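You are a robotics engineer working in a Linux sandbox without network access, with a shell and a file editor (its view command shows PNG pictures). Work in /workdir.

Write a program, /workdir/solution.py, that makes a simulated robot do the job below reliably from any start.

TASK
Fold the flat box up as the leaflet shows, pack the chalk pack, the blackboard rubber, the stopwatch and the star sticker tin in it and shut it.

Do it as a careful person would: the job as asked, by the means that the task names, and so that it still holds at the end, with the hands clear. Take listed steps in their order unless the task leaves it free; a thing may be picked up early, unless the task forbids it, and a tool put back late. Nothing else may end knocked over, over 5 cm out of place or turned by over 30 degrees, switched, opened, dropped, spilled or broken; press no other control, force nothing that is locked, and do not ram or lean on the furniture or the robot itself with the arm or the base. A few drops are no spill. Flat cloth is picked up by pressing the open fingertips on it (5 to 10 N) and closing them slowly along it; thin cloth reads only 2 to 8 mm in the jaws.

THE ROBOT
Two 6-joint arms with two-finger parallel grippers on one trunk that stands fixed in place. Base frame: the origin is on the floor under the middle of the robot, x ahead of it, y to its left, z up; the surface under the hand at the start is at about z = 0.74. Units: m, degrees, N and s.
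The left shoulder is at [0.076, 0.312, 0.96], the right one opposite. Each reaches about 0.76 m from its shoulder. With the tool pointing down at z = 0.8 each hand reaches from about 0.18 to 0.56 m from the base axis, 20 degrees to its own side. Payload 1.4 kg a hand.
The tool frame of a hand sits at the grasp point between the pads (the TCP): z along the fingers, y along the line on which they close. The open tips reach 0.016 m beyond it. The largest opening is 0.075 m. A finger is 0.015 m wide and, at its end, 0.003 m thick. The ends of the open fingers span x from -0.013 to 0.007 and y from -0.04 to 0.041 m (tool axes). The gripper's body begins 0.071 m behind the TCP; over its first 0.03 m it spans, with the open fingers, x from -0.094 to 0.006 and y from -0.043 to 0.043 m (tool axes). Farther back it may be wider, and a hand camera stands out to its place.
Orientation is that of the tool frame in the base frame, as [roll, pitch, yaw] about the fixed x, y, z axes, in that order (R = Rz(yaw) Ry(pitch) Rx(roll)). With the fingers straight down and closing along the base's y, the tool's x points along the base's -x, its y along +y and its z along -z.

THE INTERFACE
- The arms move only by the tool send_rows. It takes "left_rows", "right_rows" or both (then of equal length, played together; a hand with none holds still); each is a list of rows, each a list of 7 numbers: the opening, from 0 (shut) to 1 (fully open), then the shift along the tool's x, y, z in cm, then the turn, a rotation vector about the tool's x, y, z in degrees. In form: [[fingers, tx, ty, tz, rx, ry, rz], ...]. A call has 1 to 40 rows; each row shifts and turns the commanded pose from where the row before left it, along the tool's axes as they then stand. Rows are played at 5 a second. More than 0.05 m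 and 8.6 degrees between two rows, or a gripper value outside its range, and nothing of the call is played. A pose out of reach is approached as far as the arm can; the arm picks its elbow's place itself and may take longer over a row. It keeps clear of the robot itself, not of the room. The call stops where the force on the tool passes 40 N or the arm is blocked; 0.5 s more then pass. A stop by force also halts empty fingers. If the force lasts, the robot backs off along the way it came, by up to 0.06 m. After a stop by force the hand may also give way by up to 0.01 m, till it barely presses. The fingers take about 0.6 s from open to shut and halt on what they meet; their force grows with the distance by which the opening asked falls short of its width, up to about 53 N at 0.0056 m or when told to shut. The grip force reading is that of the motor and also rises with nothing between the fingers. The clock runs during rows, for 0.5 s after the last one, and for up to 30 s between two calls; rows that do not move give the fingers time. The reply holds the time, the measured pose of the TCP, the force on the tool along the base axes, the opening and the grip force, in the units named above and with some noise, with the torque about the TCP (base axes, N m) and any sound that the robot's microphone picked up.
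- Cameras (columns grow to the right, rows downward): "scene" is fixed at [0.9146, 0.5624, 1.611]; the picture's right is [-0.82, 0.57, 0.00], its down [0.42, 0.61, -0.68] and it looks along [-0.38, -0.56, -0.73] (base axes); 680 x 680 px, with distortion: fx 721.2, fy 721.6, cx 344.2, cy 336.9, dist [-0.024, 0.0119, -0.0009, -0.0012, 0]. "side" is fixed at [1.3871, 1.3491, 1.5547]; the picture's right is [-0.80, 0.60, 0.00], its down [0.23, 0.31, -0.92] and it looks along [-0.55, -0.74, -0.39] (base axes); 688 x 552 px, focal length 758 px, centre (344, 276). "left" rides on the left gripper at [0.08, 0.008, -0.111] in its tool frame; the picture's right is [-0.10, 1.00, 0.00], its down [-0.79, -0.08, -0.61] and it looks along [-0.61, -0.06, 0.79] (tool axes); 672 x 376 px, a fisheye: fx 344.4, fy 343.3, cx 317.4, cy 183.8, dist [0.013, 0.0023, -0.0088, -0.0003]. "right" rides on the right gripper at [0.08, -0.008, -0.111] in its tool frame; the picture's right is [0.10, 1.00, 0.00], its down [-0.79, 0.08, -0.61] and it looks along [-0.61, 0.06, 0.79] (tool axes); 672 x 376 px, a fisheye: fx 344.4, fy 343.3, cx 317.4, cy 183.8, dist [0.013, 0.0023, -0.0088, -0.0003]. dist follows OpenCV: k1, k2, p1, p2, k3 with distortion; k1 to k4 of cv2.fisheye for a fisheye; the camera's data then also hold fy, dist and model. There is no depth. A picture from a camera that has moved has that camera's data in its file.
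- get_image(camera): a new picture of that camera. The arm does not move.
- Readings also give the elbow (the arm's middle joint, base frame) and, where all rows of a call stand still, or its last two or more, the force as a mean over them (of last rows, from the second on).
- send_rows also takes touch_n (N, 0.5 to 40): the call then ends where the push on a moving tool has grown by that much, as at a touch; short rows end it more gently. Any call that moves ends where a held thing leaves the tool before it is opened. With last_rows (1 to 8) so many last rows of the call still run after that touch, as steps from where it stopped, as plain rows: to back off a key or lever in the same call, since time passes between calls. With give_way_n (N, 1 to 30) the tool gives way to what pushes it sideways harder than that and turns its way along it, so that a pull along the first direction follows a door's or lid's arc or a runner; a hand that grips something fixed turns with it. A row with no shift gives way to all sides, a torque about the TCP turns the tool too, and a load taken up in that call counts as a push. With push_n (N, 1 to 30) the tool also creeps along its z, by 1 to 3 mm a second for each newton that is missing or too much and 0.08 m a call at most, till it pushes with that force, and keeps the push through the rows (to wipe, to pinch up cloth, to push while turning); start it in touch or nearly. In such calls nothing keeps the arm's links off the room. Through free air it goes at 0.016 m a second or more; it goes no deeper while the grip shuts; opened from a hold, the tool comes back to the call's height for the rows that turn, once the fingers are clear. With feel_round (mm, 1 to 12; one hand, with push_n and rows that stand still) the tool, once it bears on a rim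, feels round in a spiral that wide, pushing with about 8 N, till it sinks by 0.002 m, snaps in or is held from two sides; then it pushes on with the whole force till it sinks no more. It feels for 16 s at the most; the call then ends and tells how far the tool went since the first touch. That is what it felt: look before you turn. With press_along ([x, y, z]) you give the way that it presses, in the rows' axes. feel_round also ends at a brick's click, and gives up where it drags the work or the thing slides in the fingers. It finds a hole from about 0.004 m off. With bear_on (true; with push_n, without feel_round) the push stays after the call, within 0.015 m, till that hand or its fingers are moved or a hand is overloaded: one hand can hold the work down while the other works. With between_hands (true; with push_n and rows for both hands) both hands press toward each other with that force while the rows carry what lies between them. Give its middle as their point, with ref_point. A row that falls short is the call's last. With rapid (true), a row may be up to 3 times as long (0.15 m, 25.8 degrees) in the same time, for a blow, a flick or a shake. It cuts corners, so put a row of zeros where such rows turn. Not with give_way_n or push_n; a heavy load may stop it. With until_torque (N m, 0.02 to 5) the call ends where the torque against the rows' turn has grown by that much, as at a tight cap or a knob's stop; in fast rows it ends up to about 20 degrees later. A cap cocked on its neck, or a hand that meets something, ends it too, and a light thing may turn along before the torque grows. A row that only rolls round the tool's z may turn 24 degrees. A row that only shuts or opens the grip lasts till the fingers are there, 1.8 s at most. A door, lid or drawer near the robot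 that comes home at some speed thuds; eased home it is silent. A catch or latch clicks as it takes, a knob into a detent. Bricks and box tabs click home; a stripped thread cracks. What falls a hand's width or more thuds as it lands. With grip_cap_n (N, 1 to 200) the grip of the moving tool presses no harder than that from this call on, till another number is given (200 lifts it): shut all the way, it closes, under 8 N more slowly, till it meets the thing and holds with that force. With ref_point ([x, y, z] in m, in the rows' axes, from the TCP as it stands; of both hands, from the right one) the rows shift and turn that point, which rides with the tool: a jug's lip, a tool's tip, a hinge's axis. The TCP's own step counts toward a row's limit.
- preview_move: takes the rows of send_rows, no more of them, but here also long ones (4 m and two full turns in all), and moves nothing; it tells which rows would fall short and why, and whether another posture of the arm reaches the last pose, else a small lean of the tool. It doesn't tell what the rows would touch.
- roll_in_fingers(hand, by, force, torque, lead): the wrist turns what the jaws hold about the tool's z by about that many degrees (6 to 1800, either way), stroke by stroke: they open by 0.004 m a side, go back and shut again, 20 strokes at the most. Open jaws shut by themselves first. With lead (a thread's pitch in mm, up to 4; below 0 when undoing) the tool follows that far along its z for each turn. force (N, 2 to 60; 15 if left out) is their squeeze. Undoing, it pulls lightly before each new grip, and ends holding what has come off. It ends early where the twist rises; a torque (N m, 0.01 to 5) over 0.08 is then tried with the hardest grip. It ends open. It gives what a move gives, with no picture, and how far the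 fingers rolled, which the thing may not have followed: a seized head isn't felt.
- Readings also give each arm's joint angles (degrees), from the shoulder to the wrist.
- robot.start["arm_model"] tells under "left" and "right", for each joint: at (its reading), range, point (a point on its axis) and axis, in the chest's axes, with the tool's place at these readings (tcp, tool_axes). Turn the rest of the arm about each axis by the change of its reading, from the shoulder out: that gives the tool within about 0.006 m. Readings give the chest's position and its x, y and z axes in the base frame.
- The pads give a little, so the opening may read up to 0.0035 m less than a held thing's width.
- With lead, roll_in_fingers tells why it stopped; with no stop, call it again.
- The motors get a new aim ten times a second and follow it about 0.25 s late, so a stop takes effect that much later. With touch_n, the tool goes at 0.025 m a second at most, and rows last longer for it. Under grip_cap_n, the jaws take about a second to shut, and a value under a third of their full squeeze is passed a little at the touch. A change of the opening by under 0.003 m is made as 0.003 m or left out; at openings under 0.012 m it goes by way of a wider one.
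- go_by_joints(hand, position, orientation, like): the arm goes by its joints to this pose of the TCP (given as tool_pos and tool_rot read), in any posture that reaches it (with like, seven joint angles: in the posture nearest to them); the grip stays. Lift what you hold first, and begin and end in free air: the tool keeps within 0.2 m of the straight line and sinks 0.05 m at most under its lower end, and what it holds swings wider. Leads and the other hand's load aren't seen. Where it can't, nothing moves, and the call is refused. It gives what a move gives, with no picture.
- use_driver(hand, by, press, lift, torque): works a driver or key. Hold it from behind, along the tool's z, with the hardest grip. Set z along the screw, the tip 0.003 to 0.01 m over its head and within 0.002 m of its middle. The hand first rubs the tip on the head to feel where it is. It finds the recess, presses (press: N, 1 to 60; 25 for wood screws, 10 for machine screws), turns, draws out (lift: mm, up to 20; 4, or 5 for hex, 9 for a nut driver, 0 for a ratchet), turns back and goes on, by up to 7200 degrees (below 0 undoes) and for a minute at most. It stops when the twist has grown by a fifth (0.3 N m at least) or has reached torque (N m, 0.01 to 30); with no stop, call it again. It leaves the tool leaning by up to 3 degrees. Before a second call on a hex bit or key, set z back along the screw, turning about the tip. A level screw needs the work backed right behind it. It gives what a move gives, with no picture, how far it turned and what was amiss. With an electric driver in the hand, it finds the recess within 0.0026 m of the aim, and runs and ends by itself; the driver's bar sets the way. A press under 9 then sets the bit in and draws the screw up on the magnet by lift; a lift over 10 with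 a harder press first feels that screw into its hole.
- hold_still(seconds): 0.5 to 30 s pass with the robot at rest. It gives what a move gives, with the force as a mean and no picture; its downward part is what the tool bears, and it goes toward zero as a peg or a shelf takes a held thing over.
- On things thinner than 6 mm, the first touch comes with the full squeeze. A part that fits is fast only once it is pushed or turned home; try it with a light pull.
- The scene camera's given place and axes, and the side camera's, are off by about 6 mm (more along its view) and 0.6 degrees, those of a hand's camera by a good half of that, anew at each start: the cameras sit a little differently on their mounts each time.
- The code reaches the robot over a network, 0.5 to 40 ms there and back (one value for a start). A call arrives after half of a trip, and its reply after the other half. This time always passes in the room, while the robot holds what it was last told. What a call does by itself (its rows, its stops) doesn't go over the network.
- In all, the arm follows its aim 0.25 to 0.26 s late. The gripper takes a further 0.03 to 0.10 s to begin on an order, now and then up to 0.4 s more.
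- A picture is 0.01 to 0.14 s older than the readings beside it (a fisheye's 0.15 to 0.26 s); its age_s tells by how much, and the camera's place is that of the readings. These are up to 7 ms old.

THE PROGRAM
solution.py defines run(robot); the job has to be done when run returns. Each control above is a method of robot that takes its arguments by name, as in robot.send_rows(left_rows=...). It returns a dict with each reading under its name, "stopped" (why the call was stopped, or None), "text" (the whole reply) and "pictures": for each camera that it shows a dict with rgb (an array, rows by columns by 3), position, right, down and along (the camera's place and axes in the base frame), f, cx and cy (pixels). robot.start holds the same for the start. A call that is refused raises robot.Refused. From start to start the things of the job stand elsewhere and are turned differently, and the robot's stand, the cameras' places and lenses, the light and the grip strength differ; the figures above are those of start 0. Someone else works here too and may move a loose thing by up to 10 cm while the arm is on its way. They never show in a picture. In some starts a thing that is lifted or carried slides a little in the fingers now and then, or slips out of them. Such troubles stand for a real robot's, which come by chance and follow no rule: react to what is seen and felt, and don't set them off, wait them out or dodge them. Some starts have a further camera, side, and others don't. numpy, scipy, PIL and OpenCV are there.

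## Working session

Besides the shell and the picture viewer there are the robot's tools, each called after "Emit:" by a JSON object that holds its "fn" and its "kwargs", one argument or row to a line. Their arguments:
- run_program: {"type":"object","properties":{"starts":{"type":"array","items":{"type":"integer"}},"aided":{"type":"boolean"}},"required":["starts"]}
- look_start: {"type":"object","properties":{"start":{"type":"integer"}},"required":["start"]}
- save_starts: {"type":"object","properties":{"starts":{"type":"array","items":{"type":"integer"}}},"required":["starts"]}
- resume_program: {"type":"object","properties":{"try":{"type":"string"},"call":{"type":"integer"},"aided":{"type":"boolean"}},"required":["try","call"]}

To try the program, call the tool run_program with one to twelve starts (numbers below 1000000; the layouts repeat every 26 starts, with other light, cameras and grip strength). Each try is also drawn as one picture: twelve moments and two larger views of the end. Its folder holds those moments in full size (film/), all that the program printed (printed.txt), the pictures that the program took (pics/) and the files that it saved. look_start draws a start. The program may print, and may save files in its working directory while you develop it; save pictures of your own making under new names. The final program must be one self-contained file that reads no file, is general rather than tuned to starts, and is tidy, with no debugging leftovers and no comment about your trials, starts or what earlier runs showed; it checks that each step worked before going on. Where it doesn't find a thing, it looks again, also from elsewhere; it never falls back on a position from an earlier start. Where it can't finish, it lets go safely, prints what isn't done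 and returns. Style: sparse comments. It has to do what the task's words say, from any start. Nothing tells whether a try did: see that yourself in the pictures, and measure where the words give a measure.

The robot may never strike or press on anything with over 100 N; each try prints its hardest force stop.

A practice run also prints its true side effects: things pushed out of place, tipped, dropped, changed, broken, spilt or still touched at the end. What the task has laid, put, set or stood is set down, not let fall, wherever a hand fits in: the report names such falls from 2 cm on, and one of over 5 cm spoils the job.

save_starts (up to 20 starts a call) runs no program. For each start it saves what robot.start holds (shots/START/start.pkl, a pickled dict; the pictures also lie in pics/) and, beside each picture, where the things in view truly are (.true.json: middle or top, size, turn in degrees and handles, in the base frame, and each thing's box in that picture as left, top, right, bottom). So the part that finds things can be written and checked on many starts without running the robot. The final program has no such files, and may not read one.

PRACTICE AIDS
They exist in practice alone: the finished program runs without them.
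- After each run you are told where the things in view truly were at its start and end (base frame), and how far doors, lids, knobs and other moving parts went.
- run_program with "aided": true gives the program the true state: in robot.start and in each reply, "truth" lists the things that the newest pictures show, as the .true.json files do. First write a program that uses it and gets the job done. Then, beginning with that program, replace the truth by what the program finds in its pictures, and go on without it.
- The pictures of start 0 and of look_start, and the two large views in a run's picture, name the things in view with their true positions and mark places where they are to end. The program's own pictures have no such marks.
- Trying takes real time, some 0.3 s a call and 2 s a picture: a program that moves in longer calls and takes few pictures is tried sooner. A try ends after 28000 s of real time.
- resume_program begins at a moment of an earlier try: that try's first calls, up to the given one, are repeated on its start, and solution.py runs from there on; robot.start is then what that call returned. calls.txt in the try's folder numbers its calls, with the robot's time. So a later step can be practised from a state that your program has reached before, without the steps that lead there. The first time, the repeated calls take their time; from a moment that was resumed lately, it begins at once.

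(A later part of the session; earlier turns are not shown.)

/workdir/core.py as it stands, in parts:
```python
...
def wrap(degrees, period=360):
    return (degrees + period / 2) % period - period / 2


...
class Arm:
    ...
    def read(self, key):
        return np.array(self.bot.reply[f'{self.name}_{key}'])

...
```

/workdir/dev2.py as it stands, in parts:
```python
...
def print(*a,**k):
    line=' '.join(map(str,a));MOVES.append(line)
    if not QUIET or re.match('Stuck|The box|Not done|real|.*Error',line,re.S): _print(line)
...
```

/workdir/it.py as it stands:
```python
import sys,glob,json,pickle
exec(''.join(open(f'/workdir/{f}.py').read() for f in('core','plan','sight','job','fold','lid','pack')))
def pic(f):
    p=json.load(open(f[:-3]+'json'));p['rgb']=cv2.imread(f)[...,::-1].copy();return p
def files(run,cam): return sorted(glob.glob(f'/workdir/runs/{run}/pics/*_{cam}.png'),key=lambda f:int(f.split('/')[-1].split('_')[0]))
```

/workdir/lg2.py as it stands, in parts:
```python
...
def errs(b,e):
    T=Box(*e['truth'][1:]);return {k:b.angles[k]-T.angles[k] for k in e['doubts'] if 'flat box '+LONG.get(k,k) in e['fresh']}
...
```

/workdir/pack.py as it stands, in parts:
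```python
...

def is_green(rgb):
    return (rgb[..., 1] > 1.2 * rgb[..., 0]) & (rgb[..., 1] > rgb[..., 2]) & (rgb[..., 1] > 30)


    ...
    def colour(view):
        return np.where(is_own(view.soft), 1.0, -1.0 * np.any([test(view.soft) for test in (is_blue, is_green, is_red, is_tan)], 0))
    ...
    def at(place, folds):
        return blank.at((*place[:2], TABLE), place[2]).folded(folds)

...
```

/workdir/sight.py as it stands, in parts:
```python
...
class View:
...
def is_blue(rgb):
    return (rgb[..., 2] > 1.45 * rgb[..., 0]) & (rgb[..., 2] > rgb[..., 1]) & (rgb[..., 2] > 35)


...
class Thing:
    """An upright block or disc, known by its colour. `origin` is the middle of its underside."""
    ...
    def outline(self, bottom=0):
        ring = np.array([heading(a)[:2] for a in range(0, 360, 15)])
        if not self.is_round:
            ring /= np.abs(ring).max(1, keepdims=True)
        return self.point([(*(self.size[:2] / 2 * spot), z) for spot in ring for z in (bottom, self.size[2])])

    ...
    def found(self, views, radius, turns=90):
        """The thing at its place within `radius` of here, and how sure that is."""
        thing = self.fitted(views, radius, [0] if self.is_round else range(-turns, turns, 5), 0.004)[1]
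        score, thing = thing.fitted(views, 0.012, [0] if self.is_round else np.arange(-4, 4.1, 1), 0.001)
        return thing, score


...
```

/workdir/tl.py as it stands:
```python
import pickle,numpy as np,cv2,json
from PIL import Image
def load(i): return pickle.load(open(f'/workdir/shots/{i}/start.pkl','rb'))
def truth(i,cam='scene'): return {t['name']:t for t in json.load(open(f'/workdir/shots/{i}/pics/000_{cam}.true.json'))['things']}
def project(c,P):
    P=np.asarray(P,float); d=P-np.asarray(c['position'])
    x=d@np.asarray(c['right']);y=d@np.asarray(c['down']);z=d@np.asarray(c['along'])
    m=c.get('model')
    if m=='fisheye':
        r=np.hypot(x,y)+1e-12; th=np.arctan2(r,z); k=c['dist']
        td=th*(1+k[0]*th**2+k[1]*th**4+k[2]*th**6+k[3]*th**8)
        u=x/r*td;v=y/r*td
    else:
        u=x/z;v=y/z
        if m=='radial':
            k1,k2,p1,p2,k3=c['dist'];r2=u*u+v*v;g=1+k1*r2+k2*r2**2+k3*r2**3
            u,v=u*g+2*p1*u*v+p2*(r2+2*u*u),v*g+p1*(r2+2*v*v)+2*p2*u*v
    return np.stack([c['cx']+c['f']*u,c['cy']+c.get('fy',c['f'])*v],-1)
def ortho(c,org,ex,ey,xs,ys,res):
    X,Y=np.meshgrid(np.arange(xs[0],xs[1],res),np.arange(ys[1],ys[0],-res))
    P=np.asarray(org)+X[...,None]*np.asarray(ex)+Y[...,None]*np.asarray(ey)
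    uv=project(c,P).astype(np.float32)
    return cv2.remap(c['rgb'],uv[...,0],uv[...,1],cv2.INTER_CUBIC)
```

View /workdir/v/a.png

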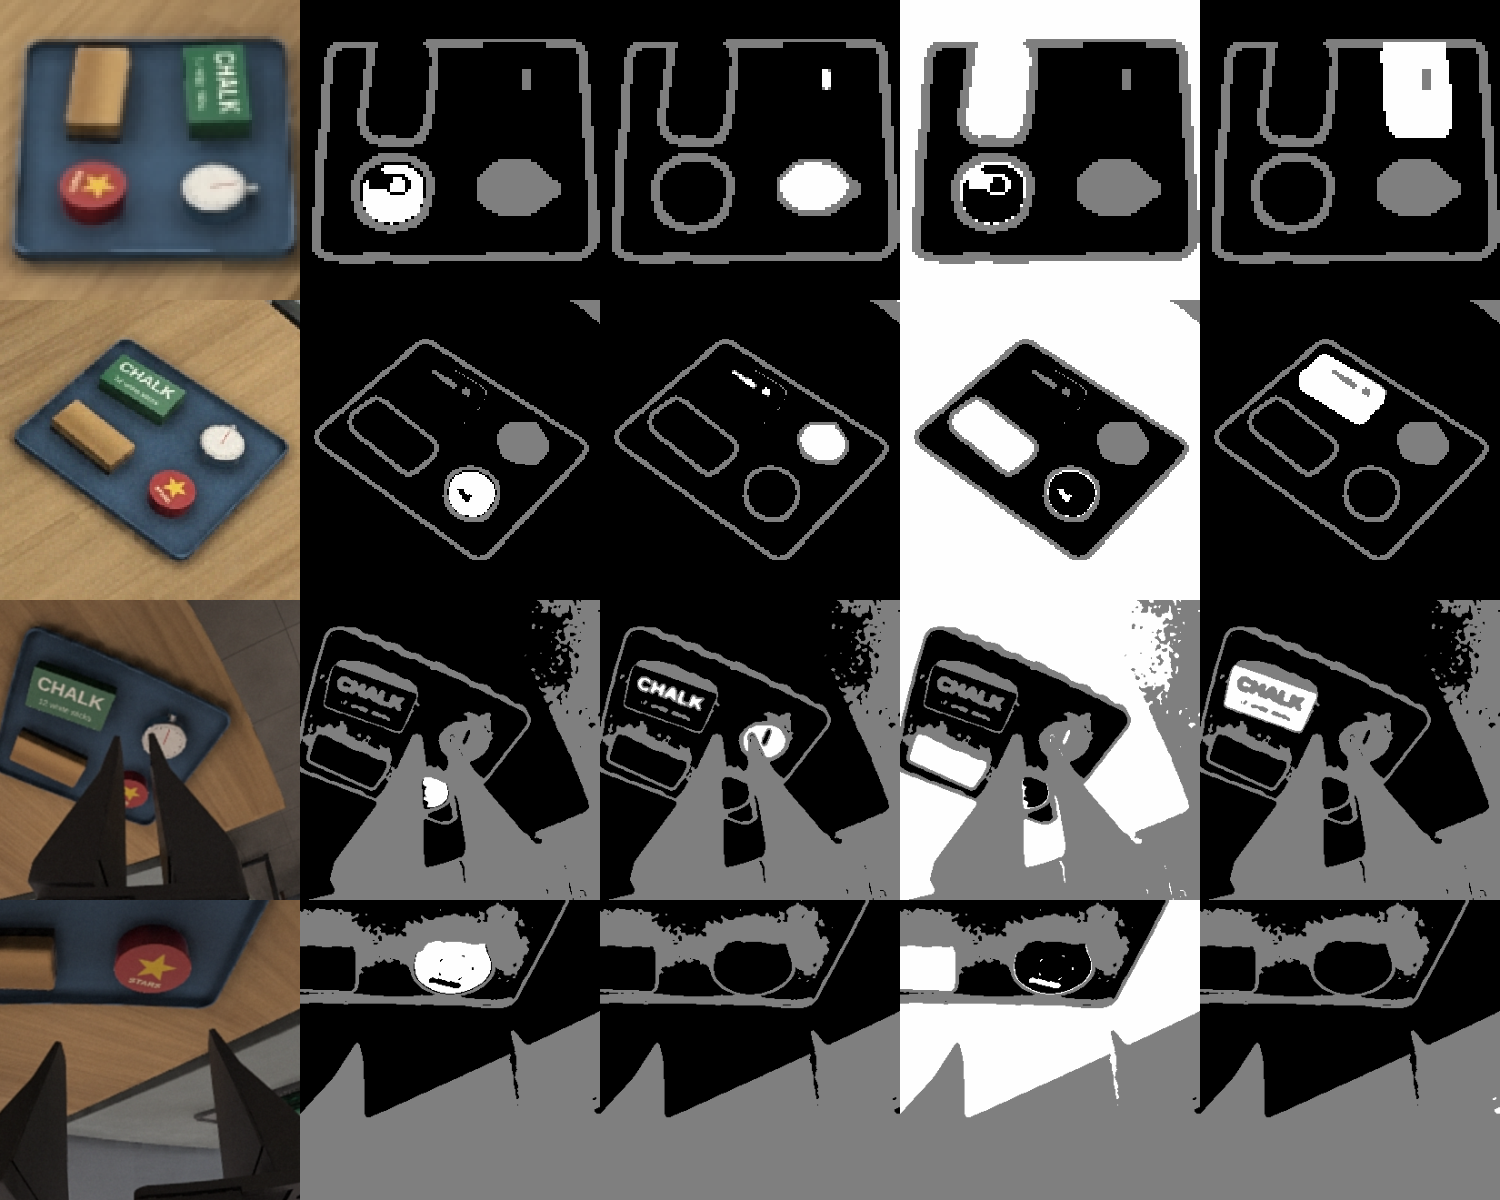

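```bash
cd /workdir && export OMP_NUM_THREADS=1 OPENBLAS_NUM_THREADS=1 && python - <<'E'
s=open('pack.py').read()
a=s.index('def is_green');b=s.index('SLOTS = ')
s=s[:a]+'''def redness(view):
    """Near 0 for wood, card, the tray and all that is grey; green is below 0."""
    tint = view.soft @ [1, -2, 1] / (view.soft.sum(-1) + 15)
    return tint - np.median(tint)


def shows_red(view):
    return 2.0 * ndimage.binary_fill_holes(redness(view) > 0.18)


def shows_green(view):
    return 2.0 * ndimage.binary_fill_holes(redness(view) < -0.18)


def shows_white(view):
    least = view.soft.min(-1)
    return 2.0 * ndimage.binary_fill_holes(least > 1.45 * np.median(least[view.warm | is_blue(view.soft)]))


def shows_tan(view):
    return 2.0 * ((view.soft[..., 0] > 1.1 * view.soft[..., 2] + 3) & (redness(view) < 0.12))


ITEMS = {
    'star sticker tin': Thing((50, 50, 19), shows_red, is_round=True),
    'stopwatch': Thing((50, 50, 18), shows_white, is_round=True, colour_from=17),
    'blackboard rubber': Thing((90, 42, 21), shows_tan, colour_from=5),
    'chalk pack': Thing((88, 48, 20), shows_green),
}
'''+s[b:]
open('pack.py','w').write(s)
E
cat > it2.py <<'E'
exec(open('/workdir/it.py').read())
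from tl import load,truth
def test(v,T,rad=.3):
    out='';errs=[]
    c=np.mean([T[k]['centre'] for k in ITEMS if k in T],0)
    for k,it in ITEMS.items():
        if k not in T: continue
        t,s=it.at([*c[:2],.744],0).found([v],rad);e=(t.origin-T[k]['centre'])[:2]*1000
        m=it.colour(v);h=cv2.convexHull(v.project(t.outline()).astype(np.int32));h=cv2.dilate(cv2.fillConvexPoly(np.zeros(m.shape,np.uint8),h,1),np.ones((9,9)));m=m*(1-h)
        f=copy.copy(it);f.colour=lambda _:m;s2=f.at([*c[:2],.744],0).found([v],rad)[1]
        errs.append((k,s,s2,e,0 if it.is_round else wrap(t.yaw-T[k]['yaw'],180)))
    m=np.median([e[3] for e in errs],0)
    return ' '.join(f"{s:.2f}/{s2:.2f}({np.linalg.norm(e-m):.0f}{'' if not y else ',%.0f'%y})" for k,s,s2,e,y in errs)
for n in sorted(int(x.split('/')[-1]) for x in glob.glob('/workdir/shots/*')):
    if n<26 or len(sys.argv)>1: print(n,test(View(load(n)['pictures']['scene']),truth(n)))
E
python it2.py
```

```text
0 0.89/0.00(1) 0.75/0.16(2) 0.86/0.44(1) 0.27/0.00(5,1)
1 0.78/0.00(1) 0.65/0.11(4) 0.71/0.32(1,1) 0.26/0.00(6,-2)
2 0.89/0.00(1) 0.65/0.05(4) 0.77/0.43(1) 0.70/0.00(4,-2)
3 0.82/0.00(1) 0.61/0.10(6) 0.70/0.53(1,-1) 0.43/0.01(3,-1)
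4 0.82/0.00(0) 0.75/0.36(3) 0.86/0.35(0) 0.21/0.00(6,-1)
5 0.87/0.00(1) 0.73/0.28(4) 0.82/0.45(1,2) 0.84/0.00(4)
6 0.76/0.00(1) 0.77/0.41(4) 0.78/0.54(1,3) 0.33/0.00(4)
7 0.82/0.00(2) 0.73/0.38(7) 0.81/0.39(2,1) 0.75/0.00(2,-3)
8 0.63/0.00(1) 0.68/0.36(1) 0.68/0.36(3,-2) 0.32/0.00(4,-1)
9 0.70/0.00(0) 0.80/0.36(2) 0.80/0.37(2,1) 0.61/0.00(1,2)
10 0.83/0.00(1) 0.55/0.62(362) 0.76/0.32(2,1) 0.64/0.00(1,5)
11 0.79/0.00(1) 0.67/0.40(5) 0.74/0.43(1,-1) 0.32/0.00(5)
12 0.85/0.00(2) 0.75/0.11(2) 0.80/0.35(1,-1) 0.34/0.00(1)
13 0.78/0.00(3) 0.70/0.13(4) 0.71/0.36(4) 0.37/0.00(4)
14 0.82/0.00(1) 0.66/0.07(8) 0.80/0.39(2,-1) 0.82/0.00(1,-1)
15 0.88/0.00(2) 0.72/0.11(1) 0.75/0.42(1,-1) 0.56/0.00(4,-3)
16 0.86/0.00(1) 0.73/0.16(3) 0.82/0.39(3,1) 0.37/0.00(1)
17 0.86/0.00(1) 0.71/0.18(3) 0.81/0.41(1,1) 0.48/0.00(2,1)
18 0.89/0.00(0) 0.68/0.12(6) 0.70/0.34(0,-4) 0.76/0.00(2,1)
19 0.79/0.00(1) 0.60/0.36(7) 0.68/0.37(1,-3) 0.45/0.00(4,-2)
20 0.86/0.00(1) 0.74/0.18(5) 0.79/0.44(1,-3) 0.72/0.00(3,-4)
21 0.75/0.00(1) 0.85/0.37(2) 0.87/0.42(3) 0.52/0.00(1,-1)
22 0.43/0.00(5) 0.47/0.33(12) 0.55/0.56(214,-31) 0.29/0.00(4,-1)
23 0.88/0.00(0) 0.70/0.16(7) 0.83/0.47(1) 0.75/0.00(1,2)
24 0.83/0.00(3) 0.65/0.35(5) 0.75/0.40(1) 0.55/0.00(1,3)
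25 0.85/0.00(1) 0.71/0.28(3) 0.87/0.41(0) 0.49/0.00(4,-1)
```

```bash
cd /workdir && cat pack.py && cat it2.py it.py
```

```text
# ---------------------------------------------------------------- the things to pack


def redness(view):
    """Near 0 for wood, card, the tray and all that is grey; green is below 0."""
    tint = view.soft @ [1, -2, 1] / (view.soft.sum(-1) + 15)
    return tint - np.median(tint)


def shows_red(view):
    return 2.0 * ndimage.binary_fill_holes(redness(view) > 0.18)


def shows_green(view):
    return 2.0 * ndimage.binary_fill_holes(redness(view) < -0.18)


def shows_white(view):
    least = view.soft.min(-1)
    return 2.0 * ndimage.binary_fill_holes(least > 1.45 * np.median(least[view.warm | is_blue(view.soft)]))


def shows_tan(view):
    return 2.0 * ((view.soft[..., 0] > 1.1 * view.soft[..., 2] + 3) & (redness(view) < 0.12))


ITEMS = {
    'star sticker tin': Thing((50, 50, 19), shows_red, is_round=True),
    'stopwatch': Thing((50, 50, 18), shows_white, is_round=True, colour_from=17),
    'blackboard rubber': Thing((90, 42, 21), shows_tan, colour_from=5),
    'chalk pack': Thing((88, 48, 20), shows_green),
}
SLOTS = dict(zip(ITEMS, [(55, 35), (54, -27), (-37, 36), (-37, -28)]))
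TRAY_FLOOR = 0.004
LEANS = np.array([-20, -10, 0, 10, 19, 28, 36, 44])
LIFT, STAND_OFF = 0.066 * Z, 0.068
PAD = np.array([-0.003, 0, 0.0075])


def crown_of(watch, views):
    """The stopwatch's hand points at its crown, which the fingers have to spare."""
    angles = np.arange(0, 360, 6)
    points = watch.origin + 0.018 * Z + np.array([heading(a) for a in angles])[:, None] * np.arange(7, 19)[:, None] * MM
    dials = [sample(view.rgb[..., 1], view.project(points)).mean(1) for view in views]
    return angles[sum(np.nan_to_num(dial / np.median(dial)) for dial in dials).argmin()]


def riding(thing, old, new):
    turned = new.yaw - old.yaw
    return thing.at(new.origin + turn(Z, turned) @ (thing.origin - old.origin), thing.yaw + turned)


def reach_to(arm, thing):
    return np.hypot(*(thing.origin - [0.06, 0.3 * arm.side, 0])[:2])


def working_places(blank):
    """The box as it will stand while it is folded."""
    def at(place, folds):
        return blank.at((*place[:2], TABLE), place[2]).folded(folds)

    sides = {'left side': 90, 'right side': 90}
    return [between(blank, at(SIDES_PLACE, {}), 0.6), at(SIDES_PLACE, {}), at(EARS_PLACE, sides), at(FRONT_PLACE, sides),
            at(FLAP_PLACES['left wing'], {name: 90 for name in LOCKED} | {'back': 40, 'lid': 5, 'left back ear': 90})]


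def grasps(arm, thing, twists, play, obstacles):
    """For each lean, the grip across the thing that leaves most room, and that room."""
    cameras = [thing.yaw + twist + flip for twist in twists for flip in (0, 180)]
    aims = [Aim(thing.origin + (12.5 + 0.08 * abs(lean)) * MM * Z, attitude(camera, lean, camera), (thing.size[1] + play) * MM, at=PAD)
            for lean in LEANS for camera in cameras]
    room = margins(arm, [[aim, aim.but(LIFT), backed(aim, STAND_OFF * (play > 10))] for aim in aims], obstacles).reshape(len(LEANS), -1)
    return [aims[i * len(cameras) + k] for i, k in enumerate(room.argmax(1))], room.max(1)


def rim_grips(tray):
    grips = []
    for side, along, flip, lean in product(range(4), range(-80, 81, 40), (90, -90), (-15, 0, 15, 30, 42)):
        spot = turn(Z, 90 * side) @ [tray.size[side % 2] / 2 - 2, along, TRAY_FLOOR / MM]
        camera = tray.yaw + 90 * side + flip
        grips.append(Aim(tray.point(spot), attitude(camera, lean, camera), 0.026, at=TIP + X * np.interp(lean, [-9, 9], [-0.007, 0.007])))
    return grips


class Packer(Lidder):
    def __init__(self, robot):
        super().__init__(robot)
        self.loose, self.packed, self.tray_home = {}, {}, None

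    def floor_under(self, p):
        if (np.abs(self.box.local(p)[:2]) < [100, 85]).all():
            return TABLE + 0.003
        return TABLE + TRAY_FLOOR * (self.tray.distance(p * [1, 1, 0] + (TABLE + 0.006) * Z) == 0)

    def spot(self, name, views, near, radius, least=0.43):
        """The item as the views show it, if they do."""
        thing, score = ITEMS[name].at(near.origin * [1, 1, 0] + (TABLE + TRAY_FLOOR) * Z, near.yaw).found(views, radius)
        self.note(name, score)
        if score > least:
            return thing.at([*thing.origin[:2], self.floor_under(thing.origin)], crown_of(thing, views) if name == 'stopwatch' else thing.yaw)

    def take_stock(self, wanted):
        """Find the tray and what is still to be packed; look from elsewhere till the wanted item is among it."""
        self.stand_aside(self.tray.outline())
        view = self.scene_view()
        self.tray = self.tray.found([view], 0.2)[0]
        self.loose = {name: thing for name in ITEMS if name not in self.packed for thing in [self.spot(name, [view], self.tray, 0.3)] if thing}
        for attempt in range(6 * bool(wanted)):
            if wanted in self.loose:
                return
            arm, near = self.arms[attempt % 2], (self.tray, self.box)[attempt // 2 % 2]
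            with suppress(Again):
                for aim in self.viewpoints(arm, self.tray.at(near.origin, near.yaw).outline())[:1]:
                    self.go({arm: aim})
                    thing = self.spot(wanted, [self.hand_view(arm)], near, 0.2)
                    self.loose.update({wanted: thing} if thing else {})
        if wanted and wanted not in self.loose:
            raise GiveUp(f'finding the {wanted}')

    def slot(self, name):
        return ITEMS[name].at(self.box.point((*SLOTS[name], 3)), self.box.yaw)

    def puts(self, arm, name):
        twists = range(0, 180, 20) if ITEMS[name].is_round else [0]
        return grasps(arm, self.slot(name), twists, 7, [Grown(thing, -0.008) for thing in [self.box, *self.packed.values()]])

    def picks(self, arm, name, loose):
        twists = range(-40, 41, 20) if name == 'stopwatch' else range(0, 180, 20) if ITEMS[name].is_round else [0]
        others = [thing for other, thing in {**loose, **self.packed}.items() if other != name]
        return grasps(arm, loose[name], twists, 20, [self.table] + [Grown(thing, -0.008) for thing in [self.box, *others]])

    def transfer(self, name, loose, puts):
        """The best way to take the item to its slot: its room, the arm, the grip and the put."""
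        options = []
        for arm, (ends, end_room) in puts.items():
            starts, room = self.picks(arm, name, loose)
            room = np.min([room, end_room, np.interp(LEANS, [28, 36, 44], [1, 0.004, 0])], 0)
            i = np.argmax(np.minimum(room, 0.02) - 2e-4 * np.abs(LEANS))
            options.append((room[i], arm, starts[i], ends[i]))
        return max(options, key=lambda option: option[0])

    def tray_path(self, goal):
        """The best way to slide the tray to the goal by its rim: its room, the arm and the path."""
        stages = [between(self.tray, goal, t) for t in np.linspace(0, 1, 5)]
        grips, options = rim_grips(self.tray), []
        for arm in self.arms:
            ends = np.array([[inverse(arm.side, aim.tcp, aim.R)[1] for aim in (grip, carried(grip, self.tray, goal))] for grip in grips])
            own = [grips[i] for i in np.argsort(-ends.min(1))[:30]]
            paths = [[carried(grip, self.tray, stage) for stage in stages] for grip in own]
            room = margins(arm, [path + [path[0].but(0.04 * Z), path[-1].but(0.04 * Z)] for path in paths], [self.box, self.table])
            room = np.min([room] + [Sweep(arm, own).gap_from(thing) + 0.006 for thing in self.loose.values()], 0)
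            i = np.argmax(np.minimum(room, 0.02) - [2e-4 * lean_of(grip) for grip in own])
            options.append((room[i], arm, paths[i]))
        return max(options, key=lambda option: option[0])

    def tray_fits(self, goal, gap=0.025):
        stages = [between(self.tray, goal, t) for t in (0, 0.25, 0.5, 0.75, 1)]
        gaps = [tray_gap(stage, edge_points(self.box)) for stage in stages]
        return (self.table.support(goal.origin) > 0.075 and self.table.distance(goal.outline()).min() > 0.01
                and goal.outline()[:, 0].min() > 0.18 and gaps[-1] > gap and min(gaps) > min(gaps[0] - 0.004, 0.6 * gap))

    def tray_goals(self, near):
        """Places for the tray ever farther from a given one, each with a measure of how far."""
        for effort in np.linspace(0, 1.7, 3000) ** (1 / 3):
            x, y, turned = unit(self.chance.normal(size=3)) * effort * [0.25, 0.25, 110]
            yield effort, near.at(near.origin + [x, y, 0], near.yaw + turned)

    def handier_tray(self, wanted):
        """A place for the tray from which the wanted item, and as many others as may be, can be packed."""
        names = sorted(self.loose, key=lambda name: name != wanted)
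        puts = {name: {arm: self.puts(arm, name) for arm in self.arms} for name in names}
        puts = {name: {arm: put for arm, put in own.items() if put[1].max() > 0} for name, own in puts.items()}
        best, tried = (-np.inf, None), 0
        for effort, goal in self.tray_goals(self.tray):
            loose = {name: riding(thing, self.tray, goal) for name, thing in self.loose.items()}
            if best[0] > 0.014 * len(names) - 0.01 * effort or tried > 120:
                break
            if min(max(reach_to(arm, thing) for thing in loose.values()) for arm in self.arms) < 0.59 and self.tray_fits(goal):
                tried += 1
                rooms = np.array([self.transfer(name, loose, puts[name])[0] if puts[name] else -1 for name in names])
                score = np.clip(rooms, -0.004, 0.014).sum() + 3 * min(rooms[0] - 0.006, 0) - 0.01 * effort
                if score > best[0]:
                    best = max(best, (score + 3 * min(self.tray_path(goal)[0] - 0.008, 0), goal if effort else None), key=lambda b: b[0])
        return best[1]

    def tray_aside(self):
        """A place for the tray, if it stands where the box is to be folded."""
        needed = np.concatenate([edge_points(box) for box in working_places(self.box)])
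        if tray_gap(self.tray, needed) < 0.012:
            goals = ((effort, goal) for effort, goal in self.tray_goals(self.tray) if tray_gap(goal, needed) > 0.035 and self.tray_fits(goal))
            handy = sorted(islice(goals, 150), key=lambda option: option[0] + 12 * max(reach_to(self.left, option[1]) - 0.5, 0))
            return max((goal for _, goal in handy[:25]), key=lambda goal: min(self.tray_path(goal)[0], 0.01), default=None)

    def tray_back(self):
        """The next place for the tray on its way home, unless it is there."""
        def astray(tray):
            return np.hypot(np.linalg.norm(tray.origin - self.tray_home.origin), 0.002 * wrap(tray.yaw - self.tray_home.yaw))

        if astray(self.tray) < 0.026:
            self.tray_home = None
            return None
        return next((goal for _, goal in self.tray_goals(self.tray_home) if astray(goal) < 0.8 * astray(self.tray)
                     and self.tray_fits(goal, 0.006) and self.tray_path(goal)[0] > 0.002), None)

    def slide_tray(self, goal):
        room, arm, path = self.tray_path(goal)
        self.note('tray', room, *(goal.origin - self.tray.origin)[:2], (goal.yaw - self.tray.yaw) / 1000)
        self.go({arm: path[0].but(0.04 * Z)}, *self.loose.values())
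        before, self.tray = self.tray, self.tray.found([self.scene_view(), self.hand_view(arm)], 0.12)[0]
        if np.linalg.norm(before.outline() - self.tray.outline(), axis=1).max() > 0.012 or room < -0.008:
            raise Again('the tray is not to be had this way')
        self.tray_home = self.tray_home or self.tray
        grip = carried(path[0], before, self.tray).but(force=-3 * Z)
        arm.move(slack(grip).but(0.02 * Z))
        take(arm, grip)
        path = [carried(grip.but(width=0), self.tray, between(self.tray, goal, t)) for t in np.linspace(0, 1, 9)]
        self.tray = goal
        arm.follow(*path, path[-1], path[-1], step=0.012, degrees=4, most=6)
        arm.relax()
        arm.aim = arm.aim.but(p=arm.tip(arm.aim.at))
        let_go(arm, 24, 0.05)

    def holds(self, arm, name):
        return arm.width > 0.7 * ITEMS[name].size[1] * MM

    def pick_up(self, arm, name, pick):
        """Check with the hand's camera that the item is still there, and close gently on it."""
        before, thing = self.loose[name], self.spot(name, [self.hand_view(arm)], self.loose[name], 0.12, 0.3)
        turned = 0 if before.is_round or not thing else wrap(thing.yaw - before.yaw, 180)
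        if not thing or np.linalg.norm(thing.origin - before.origin) > 0.025 or abs(turned) > 15:
            raise Again(f'the {name} has moved')
        pick = carried(pick, before, thing.at(thing.origin, before.yaw + turned))
        arm.move(backed(pick, 0.045))
        arm.move(pick, pick, step=0.012)
        pick = pick.but(width=0)
        arm.move(*[pick] * 8, grip_cap_n=12)
        if not self.holds(arm, name):
            raise Again('the fingers are empty')
        arm.load = (thing.outline() - pick.tcp) @ pick.R
        return pick

    def carry_low(self, arm, goal, others):
        """Keep the load just clear of the walls and over the table, in case it slips."""
        start, line = arm.aim, joint_line(arm, arm.aim, goal)
        shares, aside = np.linspace(0, 1, len(line)), unit(np.cross(goal.p - start.p, Z))
        other = Sweep(self.other(arm), [self.other(arm).aim])
        for up, out, late in product((0, 0.025, 0.06, 0.1), (0, 0.03, -0.03, 0.07, -0.07, 0.11, -0.11), (1, 2, 0.6)):
            path = [goal.but(p=start.p + (goal.p - start.p) * t + (up * Z + out * aside) * np.sin(np.pi * t ** late), R=aim.R)
                    for t, aim in zip(shares, line)]
            room = margins(arm, [[aim] for aim in path], [self.box, *self.around, *others], other)
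            if room.min() > min(0.012, room[0] - 0.003, room[-1] - 0.003):
                return arm.move(*path, step=0.03)
        self.go({arm: goal}, *others)

    def set_down(self, arm, put):
        held = put.but(width=0)
        arm.move(held.but(0.015 * Z), step=0.015)
        arm.move(held, held.but(force=-2 * Z), step=0.006)
        width = arm.width / MM
        arm.load = arm.load[:0]
        arm.move(*widths(held, width - 2, width + 4, *[width + 9] * 3), put.but(0.025 * Z, width=(width + 9) * MM), step=0.012)
        arm.move(arm.aim.but(p=put.p + LIFT), grip_cap_n=200)
        return width

    def pack_item(self, name):
        puts = {arm: self.puts(arm, name) for arm in self.arms}
        yield np.sort(puts[self.left if self.tray.origin[1] > -0.1 else self.right][1])[-3]
        self.take_stock(name)
        room, arm, pick, put = self.transfer(name, self.loose, puts)
        if room < 0.005 and self.floor_under(self.loose[name].origin) == TABLE + TRAY_FLOOR and self.goes['tray'] < 4:
            self.goes['tray'] += 1
            goal = self.handier_tray(name)
            if goal:
                return self.slide_tray(goal)
        if room < -0.008:
            raise Again(f'no room to take the {name}')
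        self.note(name, room, lean_of(pick) / 1000)
        others = [self.loose[other] for other in self.loose if other != name]
        self.go({arm: backed(pick, STAND_OFF), self.other(arm): parking(self.other(arm))[0]}, *self.loose.values())
        pick = self.pick_up(arm, name, pick)
        try:
            arm.move(pick.but(0.02 * Z), pick.but(LIFT), step=0.012)
            self.carry_low(arm, put.but(LIFT, width=0), others)
            self.confirm({arm: arm.aim}, *others)
            if self.set_down(arm, put) > 0.7 * ITEMS[name].size[1]:
                self.packed[name] = self.slot(name)
        except Again:
            if len(arm.load) and self.holds(arm, name):
                arm.move(arm.aim.but(p=[*arm.aim.p[:2], max(arm.aim.p[2], pick.p[2] + LIFT[2])]), persist=1)
                self.carry_low(arm, pick.but(LIFT), others)
                self.set_down(arm, pick)
            raise
        finally:
            arm.load = arm.load[:0]

    def shift_tray(self, next_place):
        for _ in range(6):
            try:
                self.take_stock(None)
                goal = next_place()
                if not goal:
                    return
                self.slide_tray(goal)
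            except Again as reason:
                self.note(reason)
                self.free_hands()

    def prepare(self):
        self.survey()
        self.shift_tray(self.tray_aside)

    def pack(self):
        for name in ITEMS:
            self.achieve(f'packing the {name}', lambda: self.pack_item(name), lambda _: name in self.packed, LAST_PLACE, 7)
        self.kept_free = self.tray_home and Grown(self.tray_home, 0.012)

    def withdraw(self):
        with suppress(GiveUp, Again):
            self.free_hands()
            if self.tray_home:
                self.shift_tray(self.tray_back)
        with suppress(Again):
            self.go({arm: parking(arm)[0] for arm in self.arms})
exec(open('/workdir/it.py').read())
from tl import load,truth
def test(v,T,rad=.3):
    out='';errs=[]
    c=np.mean([T[k]['centre'] for k in ITEMS if k in T],0)
    for k,it in ITEMS.items():
        if k not in T: continue
        t,s=it.at([*c[:2],.744],0).found([v],rad);e=(t.origin-T[k]['centre'])[:2]*1000
        m=it.colour(v);h=cv2.convexHull(v.project(t.outline()).astype(np.int32));h=cv2.dilate(cv2.fillConvexPoly(np.zeros(m.shape,np.uint8),h,1),np.ones((9,9)));m=m*(1-h)
        f=copy.copy(it);f.colour=lambda _:m;s2=f.at([*c[:2],.744],0).found([v],rad)[1]
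        errs.append((k,s,s2,e,0 if it.is_round else wrap(t.yaw-T[k]['yaw'],180)))
    m=np.median([e[3] for e in errs],0)
    return ' '.join(f"{s:.2f}/{s2:.2f}({np.linalg.norm(e-m):.0f}{'' if not y else ',%.0f'%y})" for k,s,s2,e,y in errs)
for n in sorted(int(x.split('/')[-1]) for x in glob.glob('/workdir/shots/*')):
    if n<26 or len(sys.argv)>1: print(n,test(View(load(n)['pictures']['scene']),truth(n)))
import sys,glob,json,pickle
exec(''.join(open(f'/workdir/{f}.py').read() for f in('core','plan','sight','job','fold','lid','pack')))
def pic(f):
    p=json.load(open(f[:-3]+'json'));p['rgb']=cv2.imread(f)[...,::-1].copy();return p
def files(run,cam): return sorted(glob.glob(f'/workdir/runs/{run}/pics/*_{cam}.png'),key=lambda f:int(f.split('/')[-1].split('_')[0]))
```

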